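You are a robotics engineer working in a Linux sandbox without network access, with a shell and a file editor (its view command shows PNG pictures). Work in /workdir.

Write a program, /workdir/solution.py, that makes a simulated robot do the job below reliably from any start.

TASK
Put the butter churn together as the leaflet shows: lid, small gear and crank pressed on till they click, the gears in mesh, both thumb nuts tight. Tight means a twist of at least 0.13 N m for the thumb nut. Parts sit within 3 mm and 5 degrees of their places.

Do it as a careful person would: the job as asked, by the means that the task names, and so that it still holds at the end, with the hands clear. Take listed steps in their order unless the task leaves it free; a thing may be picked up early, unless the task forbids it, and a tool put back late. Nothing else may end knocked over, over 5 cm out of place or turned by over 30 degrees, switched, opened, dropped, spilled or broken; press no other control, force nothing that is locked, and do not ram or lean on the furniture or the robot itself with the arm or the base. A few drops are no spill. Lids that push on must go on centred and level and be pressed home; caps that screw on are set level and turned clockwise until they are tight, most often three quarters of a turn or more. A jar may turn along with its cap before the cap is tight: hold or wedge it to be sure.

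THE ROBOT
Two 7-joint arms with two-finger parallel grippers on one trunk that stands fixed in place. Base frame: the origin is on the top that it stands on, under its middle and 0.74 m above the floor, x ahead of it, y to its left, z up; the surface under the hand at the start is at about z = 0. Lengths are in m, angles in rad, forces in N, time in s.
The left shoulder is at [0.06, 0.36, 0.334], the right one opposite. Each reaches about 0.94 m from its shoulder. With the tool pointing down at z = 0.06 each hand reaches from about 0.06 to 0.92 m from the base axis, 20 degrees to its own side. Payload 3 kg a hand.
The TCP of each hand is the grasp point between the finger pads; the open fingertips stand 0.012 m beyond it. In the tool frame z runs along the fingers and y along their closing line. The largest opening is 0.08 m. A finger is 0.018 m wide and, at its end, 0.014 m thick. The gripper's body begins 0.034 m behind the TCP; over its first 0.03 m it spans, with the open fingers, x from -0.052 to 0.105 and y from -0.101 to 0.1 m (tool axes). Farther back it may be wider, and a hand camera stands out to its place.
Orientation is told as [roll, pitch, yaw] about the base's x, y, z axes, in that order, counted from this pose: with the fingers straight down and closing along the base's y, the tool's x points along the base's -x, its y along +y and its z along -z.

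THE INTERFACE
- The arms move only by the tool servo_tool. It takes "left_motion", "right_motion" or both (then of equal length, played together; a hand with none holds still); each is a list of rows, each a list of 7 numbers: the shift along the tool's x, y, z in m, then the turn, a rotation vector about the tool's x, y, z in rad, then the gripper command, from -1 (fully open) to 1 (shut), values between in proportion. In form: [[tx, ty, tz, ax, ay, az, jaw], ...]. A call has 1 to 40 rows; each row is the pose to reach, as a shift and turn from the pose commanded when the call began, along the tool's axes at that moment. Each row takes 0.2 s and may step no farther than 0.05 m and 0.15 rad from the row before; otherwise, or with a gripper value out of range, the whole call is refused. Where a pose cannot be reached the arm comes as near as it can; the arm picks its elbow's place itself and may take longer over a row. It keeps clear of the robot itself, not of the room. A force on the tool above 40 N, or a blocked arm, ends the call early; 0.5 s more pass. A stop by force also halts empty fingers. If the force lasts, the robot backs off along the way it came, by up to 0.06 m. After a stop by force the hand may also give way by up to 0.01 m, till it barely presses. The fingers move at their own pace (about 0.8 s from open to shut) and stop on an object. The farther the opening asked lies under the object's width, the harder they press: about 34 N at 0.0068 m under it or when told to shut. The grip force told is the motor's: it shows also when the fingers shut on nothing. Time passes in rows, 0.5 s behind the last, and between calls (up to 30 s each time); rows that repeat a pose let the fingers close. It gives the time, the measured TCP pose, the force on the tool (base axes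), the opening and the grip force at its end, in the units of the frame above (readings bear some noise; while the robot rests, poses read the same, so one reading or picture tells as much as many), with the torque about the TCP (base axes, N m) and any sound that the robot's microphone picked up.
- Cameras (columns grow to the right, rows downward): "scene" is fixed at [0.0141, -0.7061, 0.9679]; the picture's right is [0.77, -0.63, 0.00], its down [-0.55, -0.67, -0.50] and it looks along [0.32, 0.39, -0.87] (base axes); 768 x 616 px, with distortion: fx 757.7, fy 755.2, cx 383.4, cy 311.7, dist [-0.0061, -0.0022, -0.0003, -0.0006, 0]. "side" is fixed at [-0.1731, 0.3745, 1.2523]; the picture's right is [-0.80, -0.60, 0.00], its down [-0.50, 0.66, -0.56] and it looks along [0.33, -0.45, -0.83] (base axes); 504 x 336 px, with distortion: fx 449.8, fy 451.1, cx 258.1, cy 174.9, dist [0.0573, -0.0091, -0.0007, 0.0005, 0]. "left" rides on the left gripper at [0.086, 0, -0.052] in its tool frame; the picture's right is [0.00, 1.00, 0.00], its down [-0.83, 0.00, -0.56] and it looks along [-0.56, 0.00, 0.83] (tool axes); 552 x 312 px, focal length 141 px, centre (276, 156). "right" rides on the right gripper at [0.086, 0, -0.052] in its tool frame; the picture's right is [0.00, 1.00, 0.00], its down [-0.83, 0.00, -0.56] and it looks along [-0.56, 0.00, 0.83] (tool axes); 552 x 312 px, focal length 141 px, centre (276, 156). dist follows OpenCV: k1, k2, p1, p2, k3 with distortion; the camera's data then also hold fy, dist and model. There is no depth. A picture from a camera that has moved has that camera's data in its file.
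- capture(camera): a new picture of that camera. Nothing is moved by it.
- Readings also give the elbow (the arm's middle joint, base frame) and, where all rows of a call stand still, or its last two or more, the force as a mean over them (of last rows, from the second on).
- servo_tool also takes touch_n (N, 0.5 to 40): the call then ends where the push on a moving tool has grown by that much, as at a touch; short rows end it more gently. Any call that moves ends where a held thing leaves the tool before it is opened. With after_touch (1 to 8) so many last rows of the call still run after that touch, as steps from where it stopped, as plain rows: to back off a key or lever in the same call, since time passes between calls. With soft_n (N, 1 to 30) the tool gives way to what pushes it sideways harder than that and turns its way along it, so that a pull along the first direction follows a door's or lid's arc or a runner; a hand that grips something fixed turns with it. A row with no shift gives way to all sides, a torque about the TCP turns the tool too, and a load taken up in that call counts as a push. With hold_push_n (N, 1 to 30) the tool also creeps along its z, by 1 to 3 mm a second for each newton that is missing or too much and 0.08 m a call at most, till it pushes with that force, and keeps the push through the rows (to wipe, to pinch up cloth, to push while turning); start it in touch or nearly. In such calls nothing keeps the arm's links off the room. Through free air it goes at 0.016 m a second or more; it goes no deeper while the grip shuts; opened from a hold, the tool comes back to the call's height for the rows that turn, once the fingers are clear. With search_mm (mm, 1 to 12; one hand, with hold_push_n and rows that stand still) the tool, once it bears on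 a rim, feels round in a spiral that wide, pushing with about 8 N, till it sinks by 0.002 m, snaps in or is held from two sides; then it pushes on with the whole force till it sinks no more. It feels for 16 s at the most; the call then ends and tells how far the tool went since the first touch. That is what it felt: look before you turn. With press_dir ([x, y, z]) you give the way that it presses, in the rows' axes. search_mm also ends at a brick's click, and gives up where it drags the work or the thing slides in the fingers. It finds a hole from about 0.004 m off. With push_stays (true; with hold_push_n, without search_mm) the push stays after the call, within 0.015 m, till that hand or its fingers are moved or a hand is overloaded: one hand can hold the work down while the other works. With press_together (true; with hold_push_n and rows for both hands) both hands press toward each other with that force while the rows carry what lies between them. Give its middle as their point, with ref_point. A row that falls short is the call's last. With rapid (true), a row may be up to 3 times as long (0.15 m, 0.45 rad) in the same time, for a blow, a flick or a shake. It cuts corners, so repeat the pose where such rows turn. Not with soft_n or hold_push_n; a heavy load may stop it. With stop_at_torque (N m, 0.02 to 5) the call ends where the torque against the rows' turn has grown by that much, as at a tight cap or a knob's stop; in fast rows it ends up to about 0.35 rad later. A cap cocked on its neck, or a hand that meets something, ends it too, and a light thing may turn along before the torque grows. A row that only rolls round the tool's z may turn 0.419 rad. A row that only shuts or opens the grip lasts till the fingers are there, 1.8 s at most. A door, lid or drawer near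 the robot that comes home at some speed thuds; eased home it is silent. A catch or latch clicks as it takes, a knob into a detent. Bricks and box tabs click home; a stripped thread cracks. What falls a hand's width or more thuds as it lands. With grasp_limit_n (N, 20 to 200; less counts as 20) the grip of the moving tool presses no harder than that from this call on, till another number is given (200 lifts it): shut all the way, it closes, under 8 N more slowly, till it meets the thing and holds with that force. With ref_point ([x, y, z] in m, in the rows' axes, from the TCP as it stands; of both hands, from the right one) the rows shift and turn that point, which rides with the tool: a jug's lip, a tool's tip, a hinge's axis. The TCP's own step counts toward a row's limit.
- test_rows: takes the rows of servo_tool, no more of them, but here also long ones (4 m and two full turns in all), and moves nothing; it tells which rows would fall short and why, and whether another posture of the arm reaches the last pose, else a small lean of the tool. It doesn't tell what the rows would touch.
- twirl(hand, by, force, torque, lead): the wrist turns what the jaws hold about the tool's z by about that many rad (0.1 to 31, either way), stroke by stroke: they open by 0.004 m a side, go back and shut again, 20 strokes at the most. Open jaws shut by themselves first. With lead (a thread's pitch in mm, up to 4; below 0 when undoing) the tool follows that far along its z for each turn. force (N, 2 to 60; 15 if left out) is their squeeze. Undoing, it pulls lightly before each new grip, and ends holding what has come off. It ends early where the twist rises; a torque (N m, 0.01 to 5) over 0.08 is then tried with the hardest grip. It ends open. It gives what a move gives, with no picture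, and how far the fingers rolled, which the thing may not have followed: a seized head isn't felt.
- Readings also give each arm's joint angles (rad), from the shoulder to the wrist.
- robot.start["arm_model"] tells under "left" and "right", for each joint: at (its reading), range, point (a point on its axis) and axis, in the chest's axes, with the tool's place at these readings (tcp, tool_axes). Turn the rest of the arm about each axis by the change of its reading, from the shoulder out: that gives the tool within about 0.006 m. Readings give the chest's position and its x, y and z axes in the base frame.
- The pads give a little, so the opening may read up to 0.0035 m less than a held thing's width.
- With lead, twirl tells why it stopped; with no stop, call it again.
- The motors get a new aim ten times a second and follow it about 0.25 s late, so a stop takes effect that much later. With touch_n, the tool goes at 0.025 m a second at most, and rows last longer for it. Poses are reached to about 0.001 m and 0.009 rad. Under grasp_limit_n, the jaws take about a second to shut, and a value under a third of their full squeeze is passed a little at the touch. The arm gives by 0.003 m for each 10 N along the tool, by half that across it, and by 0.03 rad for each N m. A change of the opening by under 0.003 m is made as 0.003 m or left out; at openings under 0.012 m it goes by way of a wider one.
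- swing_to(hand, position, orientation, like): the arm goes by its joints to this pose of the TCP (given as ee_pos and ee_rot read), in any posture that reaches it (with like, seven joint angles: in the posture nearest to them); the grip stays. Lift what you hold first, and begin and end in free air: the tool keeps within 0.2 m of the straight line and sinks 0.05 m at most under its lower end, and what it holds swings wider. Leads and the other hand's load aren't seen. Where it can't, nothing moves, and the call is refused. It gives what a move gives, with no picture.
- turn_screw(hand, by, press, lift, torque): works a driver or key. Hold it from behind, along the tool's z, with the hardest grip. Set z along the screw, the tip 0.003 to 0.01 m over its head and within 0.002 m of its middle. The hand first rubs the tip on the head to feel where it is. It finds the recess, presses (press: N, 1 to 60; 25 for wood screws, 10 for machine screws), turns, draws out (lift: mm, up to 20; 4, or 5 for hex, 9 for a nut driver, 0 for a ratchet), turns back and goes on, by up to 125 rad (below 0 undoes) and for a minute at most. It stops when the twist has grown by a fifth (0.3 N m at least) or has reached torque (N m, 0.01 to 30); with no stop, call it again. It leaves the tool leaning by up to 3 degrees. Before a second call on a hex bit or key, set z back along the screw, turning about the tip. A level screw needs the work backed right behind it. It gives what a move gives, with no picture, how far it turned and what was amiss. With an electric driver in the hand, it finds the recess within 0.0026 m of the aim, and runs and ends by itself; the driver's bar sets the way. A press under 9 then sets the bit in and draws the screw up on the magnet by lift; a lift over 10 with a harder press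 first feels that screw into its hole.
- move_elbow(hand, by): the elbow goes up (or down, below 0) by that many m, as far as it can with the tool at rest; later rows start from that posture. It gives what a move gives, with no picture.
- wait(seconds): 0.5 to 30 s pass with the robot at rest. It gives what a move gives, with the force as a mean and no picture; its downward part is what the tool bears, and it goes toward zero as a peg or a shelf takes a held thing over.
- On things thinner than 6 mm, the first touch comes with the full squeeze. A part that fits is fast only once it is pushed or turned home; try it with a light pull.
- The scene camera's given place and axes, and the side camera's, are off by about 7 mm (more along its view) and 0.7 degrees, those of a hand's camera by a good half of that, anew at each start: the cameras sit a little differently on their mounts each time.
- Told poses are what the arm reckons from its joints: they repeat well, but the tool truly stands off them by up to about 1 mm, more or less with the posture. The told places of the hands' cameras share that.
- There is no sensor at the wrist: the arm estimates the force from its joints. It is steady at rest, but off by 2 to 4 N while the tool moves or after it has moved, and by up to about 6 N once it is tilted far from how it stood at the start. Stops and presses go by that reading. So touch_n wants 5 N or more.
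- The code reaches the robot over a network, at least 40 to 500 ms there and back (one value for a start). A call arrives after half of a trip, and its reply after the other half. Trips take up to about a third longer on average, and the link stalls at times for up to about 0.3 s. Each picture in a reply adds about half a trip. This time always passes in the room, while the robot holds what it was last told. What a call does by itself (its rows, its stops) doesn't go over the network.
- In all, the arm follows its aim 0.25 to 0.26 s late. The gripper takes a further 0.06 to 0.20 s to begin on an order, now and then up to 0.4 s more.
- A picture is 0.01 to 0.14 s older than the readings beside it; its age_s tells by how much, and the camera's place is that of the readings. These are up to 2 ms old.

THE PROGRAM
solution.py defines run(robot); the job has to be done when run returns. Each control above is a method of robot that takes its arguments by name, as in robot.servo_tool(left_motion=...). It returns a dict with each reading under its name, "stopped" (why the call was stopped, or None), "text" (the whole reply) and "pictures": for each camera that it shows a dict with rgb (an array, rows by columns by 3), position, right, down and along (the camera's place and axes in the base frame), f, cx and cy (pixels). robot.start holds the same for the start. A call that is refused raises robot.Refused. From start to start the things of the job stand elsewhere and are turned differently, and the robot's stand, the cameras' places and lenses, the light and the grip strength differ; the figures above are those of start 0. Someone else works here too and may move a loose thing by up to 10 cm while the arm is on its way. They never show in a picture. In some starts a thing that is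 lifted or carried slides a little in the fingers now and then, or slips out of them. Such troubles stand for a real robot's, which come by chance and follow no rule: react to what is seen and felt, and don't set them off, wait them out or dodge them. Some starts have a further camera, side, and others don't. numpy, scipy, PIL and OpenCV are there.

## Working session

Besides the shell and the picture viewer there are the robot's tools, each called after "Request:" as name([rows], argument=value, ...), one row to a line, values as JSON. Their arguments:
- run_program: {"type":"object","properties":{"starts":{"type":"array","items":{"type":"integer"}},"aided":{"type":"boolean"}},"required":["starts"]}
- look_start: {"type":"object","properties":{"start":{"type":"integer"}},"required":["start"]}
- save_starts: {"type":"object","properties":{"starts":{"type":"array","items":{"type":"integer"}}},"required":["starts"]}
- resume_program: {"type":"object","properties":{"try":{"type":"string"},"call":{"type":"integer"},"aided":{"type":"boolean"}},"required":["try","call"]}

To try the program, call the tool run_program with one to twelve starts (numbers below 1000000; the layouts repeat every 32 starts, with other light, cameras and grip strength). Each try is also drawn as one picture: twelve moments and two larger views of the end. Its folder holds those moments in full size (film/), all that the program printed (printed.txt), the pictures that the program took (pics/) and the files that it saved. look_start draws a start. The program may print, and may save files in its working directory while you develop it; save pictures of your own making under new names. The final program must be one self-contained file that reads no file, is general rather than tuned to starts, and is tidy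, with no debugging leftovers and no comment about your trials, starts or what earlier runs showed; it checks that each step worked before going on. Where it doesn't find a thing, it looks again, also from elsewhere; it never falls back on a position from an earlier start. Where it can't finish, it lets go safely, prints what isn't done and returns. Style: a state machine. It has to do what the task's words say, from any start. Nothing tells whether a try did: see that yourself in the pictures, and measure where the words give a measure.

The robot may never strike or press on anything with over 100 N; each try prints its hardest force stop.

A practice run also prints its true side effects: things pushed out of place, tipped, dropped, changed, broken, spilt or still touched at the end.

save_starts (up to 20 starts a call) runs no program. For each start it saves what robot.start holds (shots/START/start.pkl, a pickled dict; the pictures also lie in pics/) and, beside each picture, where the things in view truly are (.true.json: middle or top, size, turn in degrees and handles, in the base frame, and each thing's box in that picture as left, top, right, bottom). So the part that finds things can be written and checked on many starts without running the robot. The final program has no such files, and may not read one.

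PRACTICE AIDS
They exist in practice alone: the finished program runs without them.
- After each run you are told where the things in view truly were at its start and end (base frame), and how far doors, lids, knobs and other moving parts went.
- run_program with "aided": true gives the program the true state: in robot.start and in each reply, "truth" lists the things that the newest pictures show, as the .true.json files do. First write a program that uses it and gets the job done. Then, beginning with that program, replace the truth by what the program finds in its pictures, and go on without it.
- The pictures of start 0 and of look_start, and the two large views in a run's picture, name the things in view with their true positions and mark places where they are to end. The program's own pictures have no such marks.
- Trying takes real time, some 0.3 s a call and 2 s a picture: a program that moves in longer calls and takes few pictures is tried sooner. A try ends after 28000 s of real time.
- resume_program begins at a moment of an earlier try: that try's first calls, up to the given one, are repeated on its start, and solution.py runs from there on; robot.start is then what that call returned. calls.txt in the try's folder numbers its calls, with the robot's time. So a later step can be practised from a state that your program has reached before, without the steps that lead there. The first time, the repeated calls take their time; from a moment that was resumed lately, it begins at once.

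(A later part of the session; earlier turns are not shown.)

Request:
run_program(starts=[317,313,346,353,352,359])

```text
start 317: the program ran to its end; ended at 1271 s after 634 calls; force stops 0; side effects: none; picture: runs/044_start317/film.png
truly, at the start (base frame, m): butter churn jar middle [0.244, -0.298, 0.063], turned 122.0 degrees; maple paddle middle [0.4, -0.138, 0.074], turned -46.0 degrees; large gear middle [0.213, -0.146, 0.029], turned 43.0 degrees; gear bridge middle [0.43, -0.33, 0.005], turned -55.0 degrees; black sleeve middle [0.117, -0.088, 0.016], turned -4.0 degrees; black sleeve middle [0.068, 0.112, 0.016], turned -101.0 degrees; butter churn lid middle [0.54, -0.218, 0.034], turned -86.0 degrees; small gear middle [0.292, -0.049, 0.008], turned -95.0 degrees; thumb nut middle [0.363, -0.259, 0.007], turned -90.0 degrees; thumb nut middle [0.643, -0.309, 0.007], turned 5.0 degrees; butter churn crank middle [0.782, -0.42, 0.012], turned -141.0 degrees; butter churn leaflet middle [0.608, 0.012, 0.133], turned -44.0 degrees
truly, at the end (base frame, m): butter churn jar middle [0.266, -0.28, 0.063], turned 117.0 degrees; maple paddle middle [0.266, -0.28, 0.082], turned -69.0 degrees; large gear middle [0.302, -0.274, 0.171], turned 17.0 degrees; gear bridge middle [0.287, -0.277, 0.166], turned -78.0 degrees; black sleeve middle [0.276, -0.322, 0.146], turned 42.0 degrees; black sleeve middle [0.259, -0.24, 0.146], turned 158.0 degrees; butter churn lid middle [0.267, -0.28, 0.151], turned -78.0 degrees; small gear middle [0.266, -0.28, 0.151], turned -101.0 degrees; thumb nut middle [0.258, -0.239, 0.178], turned 60.0 degrees; thumb nut middle [0.275, -0.321, 0.178], turned 15.0 degrees; butter churn crank middle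 [0.3, -0.303, 0.208], turned -94.0 degrees
A thumb nut is tight: its last 4 strokes ended at 0.24 N m on average.
A thumb nut is tight: its last 2 strokes ended at 0.32 N m on average.
The butter churn is put together.
[calls 634 sim 1271 real 1816 cpu 176]

start 313: the program ran to its end; ended at 1328 s after 759 calls; force stops 0; side effects: none; picture: runs/044_start313/film.png
truly, at the start (base frame, m): butter churn jar middle [0.16, -0.172, 0.063], turned -30.0 degrees; maple paddle middle [0.41, -0.061, 0.074], turned 144.0 degrees; large gear middle [0.271, 0.049, 0.029], turned 115.0 degrees; gear bridge middle [0.316, -0.32, 0.005], turned -108.0 degrees; black sleeve middle [0.51, -0.205, 0.016], turned 62.0 degrees; black sleeve middle [0.534, 0.067, 0.016], turned -179.0 degrees; butter churn lid middle [0.471, -0.447, 0.034], turned -29.0 degrees; small gear middle [0.405, -0.227, 0.008], turned -135.0 degrees; thumb nut middle [0.252, -0.491, 0.007], turned 62.0 degrees; thumb nut middle [0.207, -0.482, 0.007], turned -87.0 degrees; butter churn crank middle [0.598, -0.6, 0.012], turned 7.0 degrees; butter churn leaflet middle [0.683, -0.229, 0.133], turned -90.0 degrees
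truly, at the end (base frame, m): butter churn jar middle [0.171, -0.144, 0.063], turned -41.0 degrees; maple paddle middle [0.171, -0.145, 0.082], turned 71.0 degrees; large gear middle [0.191, -0.115, 0.171], turned 68.0 degrees; gear bridge middle [0.183, -0.128, 0.167], turned -33.0 degrees; black sleeve middle [0.136, -0.122, 0.146], turned 67.0 degrees; black sleeve middle [0.207, -0.167, 0.146], turned 176.0 degrees; butter churn lid middle [0.171, -0.144, 0.151], turned -33.0 degrees; small gear middle [0.171, -0.145, 0.151], turned -125.0 degrees; thumb nut middle [0.207, -0.167, 0.178], turned 70.0 degrees; thumb nut middle [0.136, -0.122, 0.178], turned -82.0 degrees; butter churn crank middle [0.183, -0.143, 0.208], turned -108.0 degrees
pick: the lid is no longer held as it was taken
A thumb nut is tight: its last 6 strokes ended at 0.18 N m on average.
A thumb nut is tight: its last 3 strokes ended at 0.23 N m on average.
The butter churn is put together.
[calls 759 sim 1328 real 2055 cpu 209]

start 346: the program ran to its end; ended at 2553 s after 1221 calls; force stops 0; side effects: none; picture: runs/044_start346/film.png
truly, at the start (base frame, m): butter churn jar middle [0.161, -0.215, 0.063], turned 157.0 degrees; maple paddle middle [0.442, -0.173, 0.074], turned 56.0 degrees; large gear middle [0.096, 0.036, 0.029], turned 20.0 degrees; gear bridge middle [0.448, -0.34, 0.005], turned -52.0 degrees; black sleeve middle [0.064, -0.109, 0.016], turned 43.0 degrees; black sleeve middle [0.235, 0.102, 0.016], turned 151.0 degrees; butter churn lid middle [0.641, -0.516, 0.034], turned 130.0 degrees; small gear middle [0.282, 0.001, 0.008], turned 1.0 degrees; thumb nut middle [0.294, -0.319, 0.007], turned 179.0 degrees; thumb nut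 middle [0.537, -0.293, 0.007], turned -83.0 degrees; butter churn crank middle [0.747, -0.357, 0.012], turned -164.0 degrees; butter churn leaflet middle [0.651, -0.037, 0.133], turned -44.0 degrees
truly, at the end (base frame, m): butter churn jar middle [0.188, -0.173, 0.063], turned 148.0 degrees; maple paddle middle [0.188, -0.173, 0.082], turned -23.0 degrees; large gear middle [0.214, -0.148, 0.171], turned -20.0 degrees; gear bridge middle [0.203, -0.16, 0.167], turned -45.0 degrees; black sleeve middle [0.159, -0.144, 0.146], turned 55.0 degrees; black sleeve middle [0.218, -0.203, 0.146], turned 124.0 degrees; butter churn lid middle [0.188, -0.173, 0.151], turned -44.0 degrees; small gear middle [0.188, -0.173, 0.151], turned -50.0 degrees; thumb nut middle [0.158, -0.144, 0.178], turned -65.0 degrees; thumb nut middle [0.218, -0.203, 0.178], turned -89.0 degrees; butter churn crank middle [0.244, -0.148, 0.208], turned 1.0 degrees
pick: the lid is no longer held as it was taken
pick: the bridge is no longer held as it was taken
pick: the bridge is no longer held as it was taken
aim: the bridge is no longer held as it was taken
A thumb nut is tight: its last 4 strokes ended at 0.25 N m on average.
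A thumb nut is tight: its last 3 strokes ended at 0.23 N m on average.
stage: the crank is no longer held as it was taken
pick: the fingers did not close on the crank
The butter churn is put together.
[calls 1221 sim 2553 real 3128 cpu 381]

start 353: the program ran to its end; ended at 1395 s after 610 calls; force stops 0; side effects: none; picture: runs/044_start353/film.png
truly, at the start (base frame, m): butter churn jar middle [0.179, -0.23, 0.063], turned 160.0 degrees; maple paddle middle [0.19, 0.132, 0.074], turned -134.0 degrees; large gear middle [0.216, 0.001, 0.029], turned 47.0 degrees; gear bridge middle [0.375, -0.295, 0.005], turned -34.0 degrees; black sleeve middle [0.043, 0.106, 0.016], turned -65.0 degrees; black sleeve middle [-0.051, 0.097, 0.016], turned 121.0 degrees; butter churn lid middle [0.473, -0.127, 0.034], turned -38.0 degrees; small gear middle [0.286, -0.094, 0.008], turned -163.0 degrees; thumb nut middle [0.542, -0.406, 0.007], turned 75.0 degrees; thumb nut middle [0.225, -0.405, 0.007], turned -78.0 degrees; butter churn crank middle [0.539, -0.267, 0.012], turned 158.0 degrees; butter churn leaflet middle [0.518, 0.101, 0.133], turned -47.0 degrees
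truly, at the end (base frame, m): butter churn jar middle [0.179, -0.23, 0.063], turned 160.0 degrees; maple paddle middle [0.18, -0.229, 0.082], turned 81.0 degrees; large gear middle [0.216, 0.001, 0.029], turned 47.0 degrees; gear bridge middle [0.375, -0.295, 0.005], turned -34.0 degrees; black sleeve middle [0.043, 0.106, 0.016], turned -65.0 degrees; black sleeve middle [-0.051, 0.097, 0.016], turned 121.0 degrees; butter churn lid middle [0.526, -0.198, 0.051], turned 82.0 degrees; small gear middle [0.286, -0.094, 0.008], turned -163.0 degrees; thumb nut middle [0.542, -0.406, 0.007], turned 75.0 degrees; thumb nut middle [0.225, -0.405, 0.007], turned -78.0 degrees; butter churn crank middle [0.539, -0.267, 0.012], turned 158.0 degrees
pick: the lid is no longer held as it was taken
plan: the lid was not found
plan: the lid was not found
plan: the lid was not found
plan: the lid was not found
plan: the lid was not found
Not done: lid, small gear, large gear, sleeve, sleeve, bridge, thumb nut, thumb nut, crank
[calls 610 sim 1395 real 1871 cpu 702]

start 352: the program ran to its end; ended at 1712 s after 856 calls; force stops 0; side effects: none; picture: runs/044_start352/film.png
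truly, at the start (base frame, m): butter churn jar middle [0.231, -0.254, 0.063], turned 158.0 degrees; maple paddle middle [0.492, -0.096, 0.074], turned 70.0 degrees; large gear middle [0.193, 0.073, 0.029], turned 67.0 degrees; gear bridge middle [0.324, -0.418, 0.005], turned -81.0 degrees; black sleeve middle [0.442, -0.193, 0.016], turned 138.0 degrees; black sleeve middle [0.367, 0.088, 0.016], turned 110.0 degrees; butter churn lid middle [0.479, -0.311, 0.034], turned -101.0 degrees; small gear middle [0.272, 0.155, 0.008], turned 104.0 degrees; thumb nut middle [0.529, -0.48, 0.007], turned 94.0 degrees; thumb nut middle [0.539, -0.596, 0.007], turned 161.0 degrees; butter churn crank middle [0.226, -0.581, 0.012], turned 96.0 degrees; butter churn leaflet middle [0.686, -0.265, 0.133], turned -89.0 degrees
truly, at the end (base frame, m): butter churn jar middle [0.271, -0.233, 0.063], turned 149.0 degrees; maple paddle middle [0.272, -0.233, 0.082], turned 51.0 degrees; large gear middle [0.305, -0.22, 0.171], turned 75.0 degrees; gear bridge middle [0.291, -0.226, 0.166], turned -67.0 degrees; black sleeve middle [0.255, -0.195, 0.146], turned 121.0 degrees; black sleeve middle [0.288, -0.273, 0.146], turned 65.0 degrees; butter churn lid middle [0.272, -0.234, 0.151], turned -67.0 degrees; small gear middle [0.272, -0.233, 0.151], turned 85.0 degrees; thumb nut middle [0.288, -0.272, 0.178], turned -104.0 degrees; thumb nut middle [0.255, -0.195, 0.178], turned 174.0 degrees; butter churn crank middle [0.317, -0.247, 0.208], turned -66.0 degrees
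pick: the lid is no longer held as it was taken
stage: the thumb nut is no longer held as it was taken
A thumb nut is tight: its last 3 strokes ended at 0.28 N m on average.
A thumb nut is tight: its last 2 strokes ended at 0.33 N m on average.
stage: the crank is no longer held as it was taken
The butter churn is put together.
[calls 856 sim 1712 real 2229 cpu 267]

start 359: the program ran to its end; ended at 1346 s after 688 calls; force stops 0; side effects: none; picture: runs/044_start359/film.png
truly, at the start (base frame, m): butter churn jar middle [0.261, -0.306, 0.063], turned 150.0 degrees; maple paddle middle [0.286, -0.081, 0.074], turned -132.0 degrees; large gear middle [0.145, -0.239, 0.029], turned -115.0 degrees; gear bridge middle [0.463, -0.36, 0.005], turned -51.0 degrees; black sleeve middle [0.151, 0.017, 0.016], turned -144.0 degrees; black sleeve middle [0.182, -0.016, 0.016], turned 170.0 degrees; butter churn lid middle [0.427, -0.158, 0.034], turned 46.0 degrees; small gear middle [0.314, 0.14, 0.008], turned -90.0 degrees; thumb nut middle [0.313, -0.43, 0.007], turned 47.0 degrees; thumb nut middle [0.383, -0.448, 0.007], turned 92.0 degrees; butter churn crank middle [0.665, -0.377, 0.012], turned 87.0 degrees; butter churn leaflet middle [0.561, -0.01, 0.133], turned -44.0 degrees
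truly, at the end (base frame, m): butter churn jar middle [0.294, -0.294, 0.063], turned 144.0 degrees; maple paddle middle [0.294, -0.293, 0.082], turned -153.0 degrees; large gear middle [0.33, -0.289, 0.171], turned -130.0 degrees; gear bridge middle [0.313, -0.291, 0.166], turned -82.0 degrees; black sleeve middle [0.288, -0.252, 0.146], turned 173.0 degrees; black sleeve middle [0.299, -0.335, 0.146], turned 96.0 degrees; butter churn lid middle [0.293, -0.294, 0.151], turned -82.0 degrees; small gear middle [0.294, -0.293, 0.151], turned -94.0 degrees; thumb nut middle [0.287, -0.252, 0.178], turned 105.0 degrees; thumb nut middle [0.299, -0.335, 0.178], turned -165.0 degrees; butter churn crank middle [0.353, -0.307, 0.208], turned -37.0 degrees
A thumb nut is tight: its last 4 strokes ended at 0.23 N m on average.
A thumb nut is tight: its last 4 strokes ended at 0.22 N m on average.
The butter churn is put together.
[calls 688 sim 1346 real 1916 cpu 175]
```

```bash
cd /workdir; ls runs/044_start353 runs/044_start353/film; ls runs/044_start353/pics | head -60; python dev/show.py runs/044_start353 "state,take,hold,locate,survey" 0 140 | cut -c1-220 | head -60
```

```text
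runs/044_start353:
calls.txt
film
film.png
log.pkl
pics
printed.txt
solution.py

runs/044_start353/film:
00_0s.png
01_39s.png
02_100s.png
03_148s.png
04_218s.png
05_316s.png
06_394s.png
07_573s.png
08_816s.png
09_1060s.png
10_1213s.png
11_1395s.png
000_left.json
000_left.png
000_right.json
000_right.png
000_scene.json
000_scene.png
000_side.json
000_side.png
006_right.json
006_right.png
008_right.json
008_right.png
010_right.json
010_right.png
013_right.json
013_right.png
015_right.json
015_right.png
018_right.json
018_right.png
021_right.json
021_right.png
028_left.json
028_left.png
031_left.json
031_left.png
033_left.json
033_left.png
035_left.json
035_left.png
045_right.json
045_right.png
048_right.json
048_right.png
054_right.json
054_right.png
057_right.json
057_right.png
069_left.json
069_left.png
072_left.json
072_left.png
081_left.json
081_left.png
083_left.json
083_left.png
089_left.json
089_left.png
095_left.json
095_left.png
099_left.json
099_left.png
101_left.json
101_left.png
114_right.json
114_right.png
116_right.json
116_right.png
119_right.json
119_right.png
 <START c0 t0>
 <SURVEY c2 t2> survey [] ;
 <PLAN0 c29 t44> <PICK c29 t44> locate paddle [(1.06, 1.5), (0.06, 0.5)] [188.5 132.7   0. ] 0; locate paddle [(1.2, 1.28), (-0.08, 0.49)] [188.5 132.2   0. ] 0; take 8.1 [ -0.3   0.  137.5]; <STAGE c42 t108> hold 1.27 1
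 <PLAN0 c50 t122> <PICK c50 t122> locate paddle [(1.02, 1.49)] [348.5 -13.4   0. ] 0; locate paddle [(1.11, 1.22)] [348.6 -13.7   0. ] 0; take 7.8 [ -0.6  -0.4 137.8]; <AIM c61 t144> hold 1.16 1.34 [-0.3  0.7  0. ] [-0.9
 <PLAN1 c73 t167> <PICK c73 t167> locate lid [(1.77, 1.65), (1.89, 1.89)] [ 472.6 -126.3    0. ] 0;
 <PLAN1 c78 t172> <PICK c78 t172> locate lid [(1.96, 1.84)] [ 472.7 -126.5    0. ] 0; locate lid [(1.96, 1.84), (1.86, 1.84)] [ 473.  -126.6    0. ] 0; take 23.8 [ 0.1  0.1 27.3];
 <RECOVER c88 t191>
 <SURVEY c91 t194>
```

View /workdir/runs/044_start353/film.png

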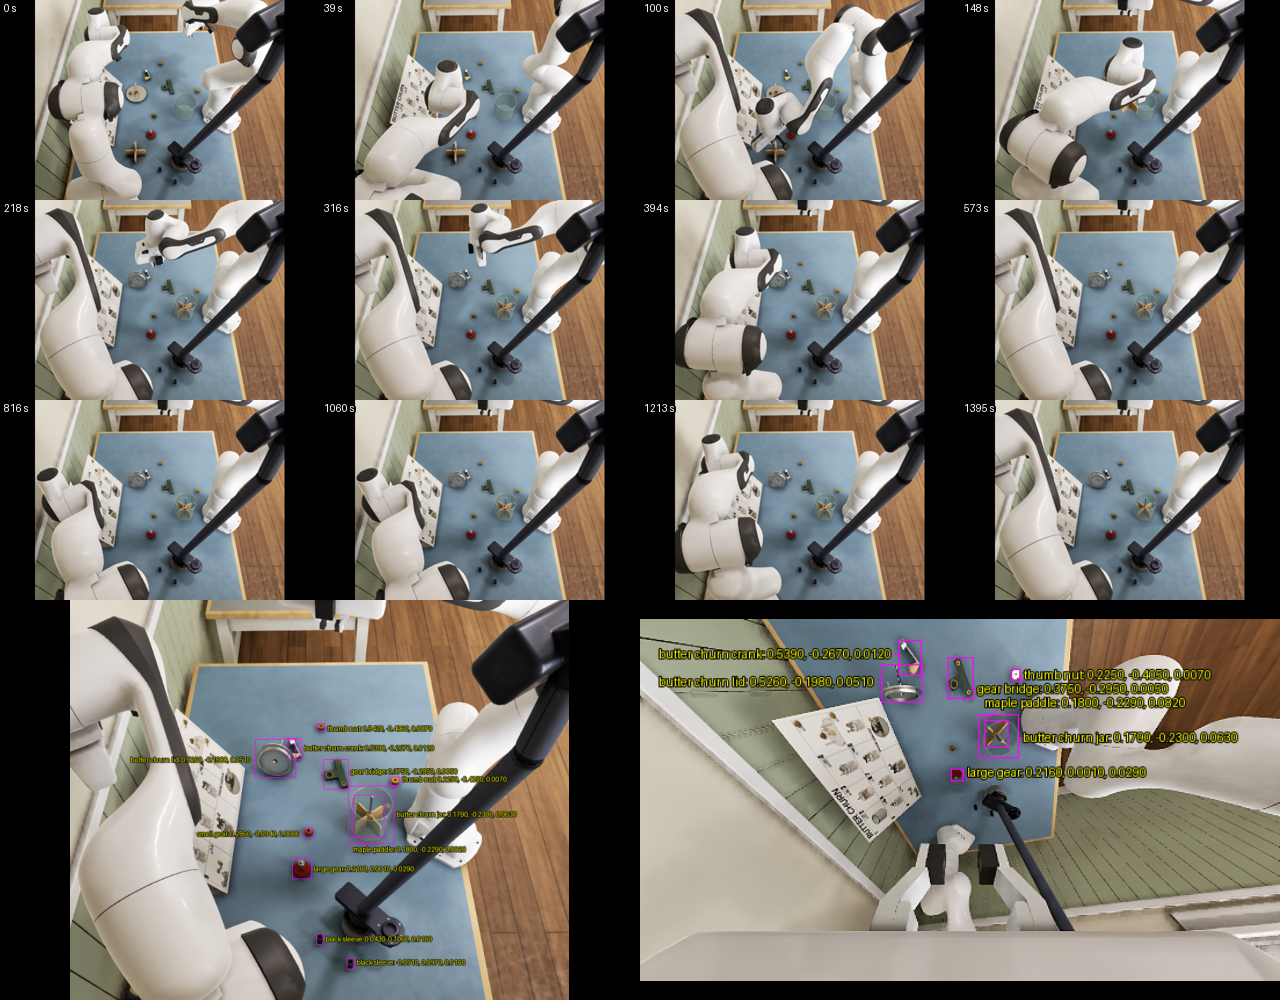

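```bash
cd /workdir; for d in runs/0[2-4]*_start*; do n=$(grep -c "lid is no longer" $d/printed.txt); [ $n -gt 0 ] && echo "$d $(grep 'lid is no longer' $d/printed.txt | tr '\n' ';') $(tail -2 $d/printed.txt | head -1 | cut -c1-50)"; done; ls -d runs/0[2-4]*_start* | wc -l; sed -n 80,95p runs/044_start353/calls.txt | cut -c1-250; ls runs/044_start353/pics | grep png | sed -n 22,50p | tr '\n' ' '
```

```text
runs/022_start32 pick: the lid is no longer held as it was taken;pick: the lid is no longer held as it was taken; Not done: sleeve, sleeve, bridge, thumb nut, thumb
runs/024_start90 stage: the lid is no longer held as it was taken; The butter churn is put together.
runs/026_start140 pick: the lid is no longer held as it was taken; The butter churn is put together.
runs/029_start202 pick: the lid is no longer held as it was taken; The butter churn is put together.
runs/037_start252 pick: the lid is no longer held as it was taken;pick: the lid is no longer held as it was taken; The butter churn is put together.
runs/041_start306 pick: the lid is no longer held as it was taken; pick: the crank is no longer held as it was taken
runs/044_start313 pick: the lid is no longer held as it was taken; The butter churn is put together.
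runs/044_start346 pick: the lid is no longer held as it was taken; The butter churn is put together.
runs/044_start352 pick: the lid is no longer held as it was taken; The butter churn is put together.
runs/044_start353 pick: the lid is no longer held as it was taken; Not done: lid, small gear, large gear, sleeve, sle
116
80 174.5 s servo_tool
81 174.6 s capture
82 182.9 s servo_tool
83 182.9 s capture
84 185.0 s servo_tool
85 186.0 s servo_tool
86 188.0 s servo_tool
87 189.1 s servo_tool
88 190.9 s servo_tool
89 192.4 s wait
90 193.6 s servo_tool
91 194.4 s servo_tool
92 198.3 s swing_to
93 200.4 s swing_to
94 200.4 s capture
95 202.3 s swing_to
081_left.png 083_left.png 089_left.png 095_left.png 099_left.png 101_left.png 114_right.png 116_right.png 119_right.png 122_right.png 124_right.png 126_right.png 129_right.png 131_right.png 133_right.png 135_right.png 138_right.png 141_left.png 144_left.png 146_left.png 148_left.png 150_left.png 152_left.png 155_left.png 157_left.png 159_left.png 164_right.png 166_right.png 168_right.png 
```

```bash
cd /workdir; cat src/b_shapes.py
```

```text
# ---------------------------------------------------------------- shapes

def _outside(*excess):
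    """Signed distance from how far a point exceeds each of a solid's bounds."""
    excess = np.stack(excess)
    return np.sqrt((np.maximum(excess, 0) ** 2).sum(0)) + np.minimum(excess.max(0), 0)


def _slab(origin, rays, low, high):
    """Where rays enter and leave the space between two bounds."""
    rays = np.where(np.abs(rays) < 1e-9, 1e-9, rays)
    to_low, to_high = (low - origin) / rays, (high - origin) / rays
    return np.minimum(to_low, to_high), np.maximum(to_low, to_high)


def _line(start, end, step):
    """Points along an edge, each with the edge's direction."""
    start, end = np.asarray(start), np.asarray(end)
    count = int(length(end - start) / step) + 1
    shares = (np.arange(count)[:, None] + 0.5) / count
    return np.c_[start + shares * (end - start), np.tile(unit(end - start), (count, 1))]


class Round:
    """An upright cylinder. Its edges that show are named by b(ottom), s(ides) and t(op)."""

    def __init__(self, radius, bottom, top, colour=None, edges="bst", x=0.0, y=0.0):
        self.radius, self.colour, self.edges = radius * MM, colour, edges
        self.low, self.high = np.array([(x - radius, y - radius, bottom), (x + radius, y + radius, top)]) * MM

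    @property
    def middle(self):
        return (self.low + self.high)[:2] / 2

    def corners(self):
        return np.vstack([(*self.middle, z) + self.radius * OUTWARDS for z in (self.low[2], self.high[2])])

    def distance(self, p):
        return _outside(length(p[..., :2] - self.middle) - self.radius,
                        np.maximum(self.low[2] - p[..., 2], p[..., 2] - self.high[2]))

    def hit(self, origin, rays):
        start = origin[:2] - self.middle
        speed = (rays[:, :2] ** 2).sum(1) + 1e-12
        nearest = -(rays[:, :2] @ start) / speed
        half = nearest ** 2 - (start @ start - self.radius ** 2) / speed
        enter, leave = _slab(origin[2], rays[:, 2], self.low[2], self.high[2])
        enter = np.maximum(enter, nearest - np.sqrt(np.abs(half)))
        leave = np.minimum(leave, nearest + np.sqrt(np.abs(half)))
        return np.where((half > 0) & (enter < leave) & (enter > 0), enter, np.inf)

    def outline(self, eye, step):
        angles = np.linspace(0, 2 * np.pi, int(2 * np.pi * self.radius / step) + 4, endpoint=False)
        cos, sin = np.cos(angles), np.sin(angles)
        ring = self.middle + self.radius * np.c_[cos, sin]
        rows = [np.c_[ring, 0 * cos + z, -sin, cos, 0 * cos]
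                for z, name in ((self.low[2], "b"), (self.high[2], "t")) if name in self.edges]
        x, y = eye[:2] - self.middle
        if "s" in self.edges and np.hypot(x, y) > self.radius:
            for angle in np.arctan2(y, x) + np.array([-1, 1]) * np.arccos(self.radius / np.hypot(x, y)):
                foot = self.middle + self.radius * np.array([np.cos(angle), np.sin(angle)])
                rows.append(_line([*foot, self.low[2]], [*foot, self.high[2]], step))
        return rows


class Block:
    """A box along its part's axes. Its edges that show are named as a cylinder's."""

    def __init__(self, xs, ys, zs, colour=None, edges="bst"):
        self.low, self.high = np.array([xs, ys, zs]).T * MM
        self.colour, self.edges = colour, edges

    def corners(self):
        return grid(*np.c_[self.low, self.high])

    def distance(self, p):
        return _outside(*np.moveaxis(np.maximum(self.low - p, p - self.high), -1, 0))

    def hit(self, origin, rays):
        enter, leave = _slab(origin, rays, self.low, self.high)
        enter = enter.max(1)
        return np.where((enter < leave.min(1)) & (enter > 0), enter, np.inf)

    def outline(self, eye, step):
        (x0, y0, z0), (x1, y1, z1) = self.low, self.high
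        corners = [(x0, y0), (x1, y0), (x1, y1), (x0, y1)]
        return [_line(start, end, step) for a, b in zip(corners, corners[1:] + corners[:1])
                for name, start, end in (("b", (*a, z0), (*b, z0)), ("s", (*a, z0), (*a, z1)),
                                         ("t", (*a, z1), (*b, z1))) if name in self.edges]


class Balls:
    """A set of spheres (x, y, z, radius)."""

    colour = None

    def __init__(self, spheres):
        self.centres, self.radii = spheres[:, :3], spheres[:, 3]
        self.low = (self.centres - self.radii[:, None]).min(0)
        self.high = (self.centres + self.radii[:, None]).max(0)

    def distance(self, p):
        return (cdist(p, self.centres) - self.radii).min(1)

    def hit(self, origin, rays):
        offsets = self.centres - origin
        nearest = rays @ offsets.T
        half = nearest ** 2 - (offsets ** 2).sum(1) + self.radii ** 2
        enter = nearest - np.sqrt(np.abs(half))
        return np.where((half > 0) & (enter > 0), enter, np.inf).min(1)


class Shape:
    """Solids that move together."""

    def __init__(self, *solids):
        self.solids = solids
        self.bounds = Block(*np.c_[np.min([s.low for s in solids], 0), np.max([s.high for s in solids], 0)] / MM)

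    def distance(self, pose, points, limit=np.inf):
        """How far the points are from it; beyond the limit, a lower bound will do."""
        local = apply(inverse(pose), points)
        distances = self.bounds.distance(local)
        near = distances < limit
        if near.any():
            distances[near] = np.min([solid.distance(local[near]) for solid in self.solids], 0)
        return distances

    def hit(self, pose, origin, rays, through=()):
        """How far rays of unit length go before they meet it; they go through solids of the given colours."""
        origin, rays = apply(inverse(pose), origin), rays @ pose[:3, :3]
        enter, leave = _slab(origin, rays, self.bounds.low, self.bounds.high)
        near = enter.max(1) <= leave.min(1)
        depths = np.full(len(rays), np.inf)
        for solid in self.solids:
            if solid.colour not in through:
                depths[near] = np.minimum(depths[near], solid.hit(origin, rays[near]))
        return depths

    def spheres(self):
        """Spheres that cover it roughly."""
        size = self.bounds.high - self.bounds.low
        counts = np.ceil(size / max(0.02, size.max() / 5))
        centres = self.bounds.low + (grid(*map(np.arange, counts)) + 0.5) * size / counts
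        radius = 0.6 * (size / counts).max()
        centres = centres[self.distance(np.eye(4), centres) < radius]
        return np.c_[centres, np.full(len(centres), radius)]


# ---------------------------------------------------------------- the parts and their places

SPARE = 12.5 * MM


@dataclass
class Grip:
    """Where the middle of the pads goes, and the closing line; without one, any way round the part's axis.

    Not with every grip can the part be put on, or be taken when it has fallen over.
    """
    point: tuple
    width: float
    across: tuple = None
    fits: bool = True
    fallen: bool = True

    @property
    def opening(self):
        """How wide the fingers open for it."""
        return self.width * MM + SPARE

    def line(self, pose):
        """The closing line on a part in that pose, or None if any will do."""
        if self.across:
            return pose[:3, :3] @ self.across
        return np.cross(pose[:3, 2], (0, 0, 1)) if abs(pose[2, 2]) < 0.9 else None


class Kind(Shape):
    """A part: its solids, its grips and how it may rest.

    Each tilt at rest is given in degrees, between the least and the most tilt from which it surely settles so.
    The symmetry is how often it looks the same in a full turn about its axis; zero stands for a round part.
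    """

    def __init__(self, name, solids, grips=(), tilts=((0, 0, 20),), symmetry=0, twist=0):
        super().__init__(*solids)
        self.name, self.grips, self.symmetry = name, grips, symmetry
        self.corners = np.vstack([solid.corners() for solid in solids])
        self.middle = (self.bounds.low + self.bounds.high) / 2
        self.size = length(self.bounds.high - self.bounds.low)
        self.basins = np.abs(tilts) * DEG
        rests = [turn(x=rest * DEG) @ turn(z=twist * DEG) for _, rest, _ in tilts]
        self.rests = [self.lowering(rest) @ rest for rest in rests]

    def lowering(self, pose):
        """The shift that brings it from that pose down to the table."""
        return shift(z=-apply(pose, self.corners)[:, 2].min())

    def settle(self, pose):
        """The pose in which it comes to rest when let go in that one, and whether that outcome is sure."""
        excess, rest = min((max(least - tilt(pose), tilt(pose) - most), rest) for least, rest, most in self.basins)
        tipping = turn(*unit(np.cross((0, 0, 1), pose[:3, 2])) * (rest - tilt(pose)))
        pose = about(apply(pose, self.middle), tipping) @ pose
        return self.lowering(pose) @ pose, excess < 0.5 * DEG

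    @cached_property
    def samples(self):
        """Points spread through its solids, by colour; the larger a solid looks, the more it has. A lid hides glass."""
        spread = (np.arange(1, 200)[:, None] * (0.8192, 0.671, 0.5497) + 0.5) % 1
        found = {}
        for solid in self.solids:
            size = np.sort(solid.high - solid.low)
            points = solid.low + spread * (solid.high - solid.low)
            count = int(min(np.sqrt(size[1] * size[2]), 0.15) / MM / 2)
            points = points[solid.distance(points) < -min(size[0] / 5, 2 * MM)][:count]
            if solid.colour:
                found[solid.colour] = np.vstack([found.get(solid.colour, points[:0]), points])
        return {colour: points for colour, points in found.items() if colour != "glass" or "pale" not in found}


def _at_posts(radius, bottom, top, colour=None, edges="t"):
    return [Round(radius, bottom, top, colour, edges, x) for x in (-42, 42)]


AXIS = (0, 0, 1)
LEAFLET_HEIGHT = 0.265
LEAFLET = Kind(
    "leaflet", [Block((-210, 210), (-3, 3), (0, 328), "pale"), Block((-210, 210), (0, 70), (60, 290))],
    tilts=[(-36, -36, -36)], symmetry=1)
JAR = Kind("jar", [Round(58, 0, 125, "glass"), Round(54, 8, 125, "glass", "t")])
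PADDLE = Kind(
    "paddle",
    [Block((-51.5, 51.5), (-3, 3), (0, 62), "wood"), Block((-3, 3), (-51.5, 51.5), (0, 62), "wood"),
     Round(4, 62, 147.5, "steel", "st")],
    [Grip((0, 0, 133), 8)],
    [(0, 0, 23), (80, 90, 95), (105, 112, 120)], symmetry=4, twist=45)
LID = Kind(
    "lid",
    [Round(60.8, 8, 12.5, "pale", "t"), Round(54, 0, 8, edges=""), Round(11.2, 12.5, 20, "brass", "b"),
     Round(11.9, 20, 24.9, "brass", "st"), Round(4.4, 20, 25, edges="t"), Round(7.9, 13, 24.6, "brass", y=36),
     Round(3, 25, 43, "steel", "st", y=36), *_at_posts(2.9, 13, 67.5, "steel", "st")],
    [Grip((0, 0, 21.7), 23)], symmetry=1)
SMALL_GEAR = Kind(
    "small gear",
    [Round(13, 0, 8, "brass", "b"), Round(7.7, 8, 16.2, "brass", "st"), Round(4, 0, 16.1, edges="bt")],
    [Grip((0, 0, 16), 15, fallen=False), Grip((0, 0, 4), 25.5, fits=False), Grip((0, 0, 8), 16, AXIS, fits=False)],
    [(0, 0, 50), (78, 90, 94), (116, 124, 140), (160, 180, 180)])
LARGE_GEAR = Kind(
    "large gear",
    [Round(24.5, 0, 8, "red"), Round(9, 8, 20, "red", "s"), Round(9, 20, 45.6, "steel"),
     Round(7.1, 45.6, 47.4, edges="t"), Round(4.9, 47.4, 56.3, "steel", "st")],
    [Grip((0, 0, 39), 17.5)],
    [(0, 0, 45), (95, 112.5, 125)])
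SLEEVE = Kind(
    "sleeve",
    [Round(7.7, 0, 31.9, "black"), Round(3.7, 0, 31.9, edges="bt")],
    [Grip((0, 0, 29), 15), Grip((0, 0, 16), 31.5, AXIS, fits=False)],
    [(0, 0, 15), (60, 90, 120)])
BRIDGE = Kind(
    "bridge",
    [Block((-54, 54), (-11, 11), (0, 9), "green"), Block((-16, 16), (11, 52), (0, 9), "green"),
     Round(12.3, 0, 9, edges="bt", y=36), Round(9.4, 0, 9, edges="bt", y=36),
     *_at_posts(6.1, 0, 9.1, edges="bt"), *_at_posts(3.1, 0, 9.1, edges="bt")],
    [Grip((0, 20.5, 8.7), 62.5, (0, 1, 0), fallen=False), Grip((0, 26, 8.7), 31.5, (1, 0, 0))],
    [(0, 0, 50), (87, 90, 93), (130, 180, 180)], symmetry=1)
del BRIDGE.rests[1:]  # It is sought lying flat, and only its rings tell which side is up.
BRIDGE_RINGS = MM * np.array([(x, y, 0) + radius * OUTWARDS
                              for x, y, radius in ((-42, 0, 5.8), (42, 0, 5.8), (0, 36, 11.8))])
NUT = Kind(
    "thumb nut",
    [Round(12.1, 3.7, 13, "brass"), Round(7, 0, 3.7, "brass", "bs"), Round(3, 0, 13, edges="bt")],
    [Grip((0, 0, 10.2), 24), Grip((0, 0, 6.5), 12.5, AXIS, fits=False)],
    [(0, 0, 50), (75, 90, 111), (135, 180, 180)])
CRANK = Kind(
    "crank",
    [Round(11.2, 20, 34, "wood", "s", 57.5), Round(6.5, 4, 39, "wood", "", 57.5), Round(9.9, 0, 15.7, "steel"),
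     Block((0, 64), (-7, 7), (0, 4), "steel")],
    [Grip((0, 0, 10.7), 20, (0, 1, 0)), Grip((57.5, 0, 28), 21, (1, 0, 0), fits=False)],
    [(66, 81, 96), (-66, -81, -96), (0, 0, 30)], symmetry=1)


@dataclass
class Step:
    """A step of the leaflet.

    The seat is the place of the part's foot in the churn's frame, and the entry its height where the part first meets
    the churn. A part that stops short of its seat by more than the slack is caught on something.
    """
    kind: Kind
    seat: tuple
    entry: float
    slack: float = 3.5
    clicks: bool = False
    thread: float = 0.0

    def pose(self):
        return shift(*np.array(self.seat) * MM)


STEPS = [Step(PADDLE, (0, 0, 8), 125),
         Step(LID, (0, 0, 117), 156, slack=6, clicks=True),
         Step(SMALL_GEAR, (0, 0, 143), 156, clicks=True),
         Step(LARGE_GEAR, (0, 36, 142), 161),
         Step(SLEEVE, (42, 0, 130), 185),
         Step(SLEEVE, (-42, 0, 130), 185),
         Step(BRIDGE, (0, 0, 162), 199),
         Step(NUT, (42, 0, 171), 185, slack=9.5, thread=6),
         Step(NUT, (-42, 0, 171), 185, slack=9.5, thread=6),
         Step(CRANK, (0, 36, 190), 199, clicks=True)]


def moved(solid, offset):
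    twin = copy(solid)
    twin.low, twin.high = solid.low + offset, solid.high + offset
    return twin


@cache
def churn_after(count):
    """The jar with that many parts on. Of the paddle, which may stand turned any way, it has the shaft alone."""
    solids = [moved(solid, step.pose()[:3, 3]) for step in STEPS[:count]
              for solid in (step.kind.solids[-1:] if step.kind is PADDLE else step.kind.solids)]
    return Kind("churn", [*solids[1:], *JAR.solids, *solids[:1]], symmetry=int(count > 1))


def kinds_after(count):
    """The things on the table once that many parts are on, the easiest to tell first."""
    order = [LEAFLET, PADDLE, LID, churn_after(count), LARGE_GEAR, BRIDGE, CRANK, SLEEVE, NUT, SMALL_GEAR]
    return sorted([LEAFLET, churn_after(count)] + [step.kind for step in STEPS[count:]], key=order.index)


@dataclass(eq=False)
class Thing:
    """A shape at a place, the room that the arms leave round it, and how often the eyes have revised how it rests."""
    kind: Shape
    pose: np.ndarray
    margin: float = 0.006
    revisions: int = 0

    @property
    def upright(self):
        return self.pose[2, 2] > 0.99

    @property
    def centre(self):
        return apply(self.pose, self.kind.middle)

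    def turned(self, angle, pivot=None):
        """Its pose after a turn on the table, about its centre or another point."""
        return about(self.centre if pivot is None else pivot, turn(z=angle)) @ self.pose

    def way_from(self, pose):
        """How far it has come from that pose, with any turn that shows."""
        axes = [0, 2] if self.kind.symmetry == 1 else [2]
        return length(self.centre - apply(pose, self.kind.middle)) + 0.03 * length((self.pose - pose)[:3, axes].T).max()

    def rim(self):
        """The points of its footprint that lie farthest out, all the way round."""
        footprint = apply(self.pose, self.kind.corners) * (1, 1, 0)
        return footprint[(footprint @ OUTWARDS.T).argmax(0)]
```

```bash
cd /workdir; cat src/g_see.py
```

```text
# ---------------------------------------------------------------- pictures

# Bounds on warmth, greenness and lightness.
COLOURS = {"table": [(-1, 0.16), (-0.05, 0.05), (-0.8, 1)], "glass": [(-0.2, 0.4), (0.027, 0.14), (-0.8, 1)],
           "pale": [(0.18, 0.7), (-0.08, 0.05), (-0.5, 2)], "steel": [(0.14, 0.7), (-0.1, 0.05), (-1.2, 2)],
           "wood": [(0.55, 1.4), (-0.01, 0.14), (-1.2, 2)], "brass": [(0.7, 4), (0.03, 1), (-2, 2)],
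           "red": [(0.5, 4), (-2, -0.2), (-2, 1)], "green": [(0, 0.8), (0.07, 1), (-1.6, 0.1)],
           "black": [(-1, 0.6), (-0.12, 0.08), (-5, -1)], "table or shadow": [(-1, 0.22), (-1, 1), (-1.3, 1)]}
COLOUR_BLUR = (0.1, 0.03, 0.2)
COLOUR_AXES = np.array([[0.3, 0.45, 0.25], [0.8, 0, -0.8], [-0.6, 1.2, -0.6]])


class View:
    """A picture and the pose of its camera: x to the right, y down, z along its view."""

    def __init__(self, picture, room, arm=None):
        self.rgb, self.arm = picture["rgb"], arm
        self.colours = {}
        self.bodies = room.fixtures + [each.body(each.posture, each.gap) for each in room.arms]
        self.size = np.array(self.rgb.shape[1::-1])
        self.focal = np.array([picture["f"], picture.get("fy", picture["f"])])
        self.centre = np.array([picture["cx"], picture["cy"]])
        self.warp = picture.get("dist", [0.0])[0]
        self.told = shift(*picture["position"])
        self.told[:3, :3] = np.array([picture["right"], picture["down"], picture["along"]]).T
        if arm:
            self.tool, self.gap, self.seat = arm.pose, arm.gap, inverse(arm.pose) @ self.told
            self.load = [Thing(arm.load.kind, arm.pose @ arm.hold)] if arm.load else []
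            self.bodies += self.load

    @property
    def pose(self):
        """A hand's camera sits a little off its told place; the arm knows by how much."""
        return self.tool @ self.arm.mount @ self.seat if self.arm else self.told

    def project(self, points):
        """Pixels; those of points far outside the picture lie outside it too."""
        local = apply(inverse(self.pose), points)
        flat = local[..., :2] / np.maximum(local[..., 2:], 1e-4)
        if self.warp:
            flat *= 1 + self.warp * np.minimum(length(flat), 1)[..., None] ** 2
        return self.centre + self.focal * flat

    def rays(self, pixels):
        return unit(np.c_[(pixels - self.centre) / self.focal, np.ones(len(pixels))] @ self.pose[:3, :3].T)

    def shows(self, pixels, border=2):
        return np.all((pixels > border) & (pixels < self.size - border), -1)

    def sample(self, image, pixels):
        """Values of an image that covers the picture, at any scale; zero outside it."""
        places = np.clip(pixels * image.shape[1] / self.size[0] - 0.5, -9, 9000).astype(np.float32)
        return cv2.remap(image, places, None, cv2.INTER_LINEAR)

    def covered(self, things):
        """A small image that is one where the things show, or nearly."""
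        rays = self.rays(grid(*(np.arange(1.5, side, 3) for side in self.size[::-1]))[:, ::-1])
        hit = np.zeros(len(rays), bool)
        for thing in things:
            hit |= np.isfinite(thing.kind.hit(thing.pose, self.pose[:3, 3], rays))
        return cv2.dilate(hit.reshape(round(self.size[1] / 3), -1).astype(np.float32), np.ones((3, 3)))

    @cached_property
    def free(self):
        """A small image that is one where the robot does not show."""
        return 1 - self.covered(self.bodies)

    def colour(self, name):
        """An image of how well each pixel keeps within that colour's bounds."""
        if name not in self.colours:
            within = [np.minimum(tone - low, high - tone) / blur
                      for tone, (low, high), blur in zip(self.tones, COLOURS[name], COLOUR_BLUR)]
            self.colours[name] = np.clip(0.5 + np.min(within, 0), 0, 1)
        return self.colours[name]

    def evidence(self, name, pixels):
        """One where that colour shows, and minus one where the bare table does."""
        colour = self.sample(self.colour(name), pixels)
        return colour - (1 - colour) * (1 if name == "table" else self.sample(self.colour("table"), pixels))

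    @cached_property
    def slopes(self):
        """The products xx, xy and yy of the colours' gradients, at twice the picture's size."""
        mixed = cv2.transform(self.rgb.astype(np.float32), COLOUR_AXES)
        large = cv2.GaussianBlur(cv2.resize(mixed, None, fx=2, fy=2, interpolation=cv2.INTER_CUBIC), (0, 0), 0.9)
        x, y = (cv2.Sobel(large, cv2.CV_32F, *order, scale=0.25) for order in ((1, 0), (0, 1)))
        return np.dstack([(x * x).sum(2), (x * y).sum(2), (y * y).sum(2)])

    @cached_property
    def tones(self):
        """Warmth, greenness and lightness, as logarithms and counted from the table's, which is the coldest colour."""
        red, green, blue = np.log(cv2.GaussianBlur(self.rgb.astype(np.float32), (0, 0), 0.6) + 8).transpose(2, 0, 1)
        tones = np.dstack([red - blue, green - (red + blue) / 2, (red + green + blue) / 3])
        free = cv2.resize(self.free, tuple(self.size)) > 0.9
        lit = tones[free & (tones[..., 2] > np.log(60)) & (self.rgb.max(2) < 250)]
        return cv2.split(tones - np.median(lit[lit[:, 0] < np.percentile(lit[:, 0], 8) + 0.12], 0))


# ---------------------------------------------------------------- fitting a model's edges to pictures

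class Edges:
    """Points on a model's edges, each with its direction, in a view. The model may move about a pivot."""

    def __init__(self, view, lines, pivot, weight=1.0):
        pixels = view.project(lines[:, :3])
        lines, pixels = lines[view.shows(pixels)], pixels[view.shows(pixels)]
        self.view, self.pivot = view, pivot
        self.points = apply(inverse(pivot), lines[:, :3])
        along = view.project(lines[:, :3] + MM * lines[:, 3:]) - pixels
        self.normals = unit(along)[:, ::-1] * (1, -1)
        self.weights = weight * np.minimum(length(along), 1)

    def pixels(self, moves):
        turns = Rotation.from_rotvec(moves[:, 3:]).as_matrix()
        return self.view.project(apply(self.pivot, self.points @ turns.transpose(0, 2, 1) + moves[:, None, :3]))

    def sharpness(self, moves):
        """For each move and point, by how much the picture changes more across the edge than along it."""
        xx, xy, yy = self.view.sample(self.view.slopes, self.pixels(moves)).transpose(2, 0, 1)
        x, y = self.normals.T
        across = np.maximum(xx * x * x + 2 * xy * x * y + yy * y * y, 0)
        return np.log1p(np.sqrt(across) / 5) - 0.6 * np.log1p(np.sqrt(np.maximum(xx + yy - across, 0)) / 5)


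def align(sights, spans):
    """The move about the pivot, within the spans (shifts, then turns), that puts the edges where the pictures do.

    The search runs along axes scaled to shift the edges by a pixel: over a whole grid first, then ever finer.
    Also gives how sharp the pictures are along the edges then.
    """
    sights = [edges for edges in sights if len(edges.points)]
    if sum(edges.weights.sum() for edges in sights) < 8:
        return np.eye(4), 0.0
    weights = unit(np.concatenate([edges.weights for edges in sights]) ** 0.5) ** 2
    basis = np.diag(spans)[np.array(spans) > 0]
    rates = np.hstack([((edges.pixels(0.01 * basis) - edges.pixels(0 * basis)) * edges.normals).sum(2)
                       for edges in sights])
    squares, axes = np.linalg.eigh(1e4 * rates * weights @ rates.T)
    reaches = np.sqrt(squares + 0.2)

    def sharpness(trials):
        return np.hstack([edges.sharpness(trials @ basis) for edges in sights])

    def best_of(trials):
        trials = trials[np.abs(trials).max(1) <= 1]
        scores = np.concatenate([sharpness(part) @ weights for part in np.array_split(trials, len(trials) // 500 + 1)])
        return trials[np.argmax(scores - 0.06 * (trials ** 2).sum(1))]

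    step = max(0.7, 2 * (np.prod(reaches[reaches > 1]) / 6000) ** (1 / max((reaches > 1).sum(), 1)))
    nodes = grid(*[np.arange(-count, count + 1) for count in 1.3 * reaches // step])
    best = best_of(nodes * step / reaches @ axes.T)
    around = np.vstack([np.zeros(len(basis)), np.eye(len(basis)), -np.eye(len(basis))]) / reaches @ axes.T
    for step in np.repeat([0.6, 0.3, 0.15, 0.07, 0.03], 1 + len(basis)):
        best = best_of(best + step * around)
    move = best @ basis
    return shift(*move[:3]) @ turn(*move[3:]), sharpness(best[None])[0] @ weights


def spacing(view, thing):
    """How far apart the points on a thing's edges are taken."""
    return max(length(thing.pose[:3, 3] - view.pose[:3, 3]) / 90, thing.kind.bounds.high.max() / 100)


def outline(view, thing, others=()):
    """Points and directions along those edges of a thing that neither it, nor the hand, nor the others hide."""
    eye, step = view.pose[:3, 3], spacing(view, thing)
    local_eye = apply(inverse(thing.pose), eye)
    lines = np.vstack([row for solid in thing.kind.solids for row in solid.outline(local_eye, step)])
    lines = np.c_[apply(thing.pose, lines[:, :3]), lines[:, 3:] @ thing.pose[:3, :3].T]
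    rays = lines[:, :3] - eye
    hand = Thing(Shape(Balls(hand_spheres(view.gap) + (0, 0, 0, 1.5 * MM))), view.tool)
    depths = [other.kind.hit(other.pose, eye, unit(rays), ["glass"]) for other in (thing, hand, *others)]
    return lines[np.min(depths, 0) > length(rays) - 2 * MM]


def edge_support(view, thing, others=()):
    """How much a picture speaks for a pose: each of the thing's edges adds if it shows, and takes away if not."""
    edges = Edges(view, outline(view, thing, others), thing.pose, spacing(view, thing) / thing.kind.size / 3)
    return (edges.sharpness(np.zeros((1, 6)))[0] - 0.5) @ edges.weights if len(edges.points) else 0.0


def area_support(view, thing):
    """How well a thing's silhouette fills a gap in the table's colour. Steel, which mirrors it, doesn't count."""
    corners = np.clip(view.project(apply(thing.pose, thing.kind.corners)), 0, view.size)
    pixels = grid(*np.linspace(corners.min(0), corners.max(0), 40).T)
    inside = np.isfinite(thing.kind.hit(thing.pose, view.pose[:3, 3], view.rays(pixels), ["steel"]))
    gains = view.sample(view.free, pixels[None]) * (0.18 - view.sample(view.colour("table or shadow"), pixels[None]))
    return 13.5 * np.mean(inside * gains) * np.ptp(corners, axis=0).prod() / (thing.kind.size / MM) ** 2


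def finger_edges(view):
    """The edges of the pads, the fingers and the palm that the hand's own camera sees."""
    corners = [[(10, 1, 8.3), (10, 8.7, 8.3), (10, 8.7, -4.5), (-10.9, 8.7, -4.5), (-10.9, 1, -4.5)],
               [(9.2, 14.2, 8.4), (9.2, 14.2, -5.9)], [(9.2, 15.3, -6.1), (10.4, 25.1, -22.3), (10.4, 25.1, -31.3)]]
    finger = np.vstack([_line(a, b, 0.8)[1:-1] for chain in corners for a, b in zip(chain, chain[1:])])
    finger = finger * (MM, MM, MM, 1, 1, 1) + (0, view.gap / 2, 0, 0, 0, 0)
    palm = _line(MM * np.array([19.5, -85, -35.2]), MM * np.array([19.5, 85, -35.2]), 6 * MM)
    lines = np.vstack([finger, finger * (1, -1, 1, 1, -1, 1), palm])
    return np.c_[apply(view.tool, lines[:, :3]), lines[:, 3:] @ view.tool[:3, :3].T]
```

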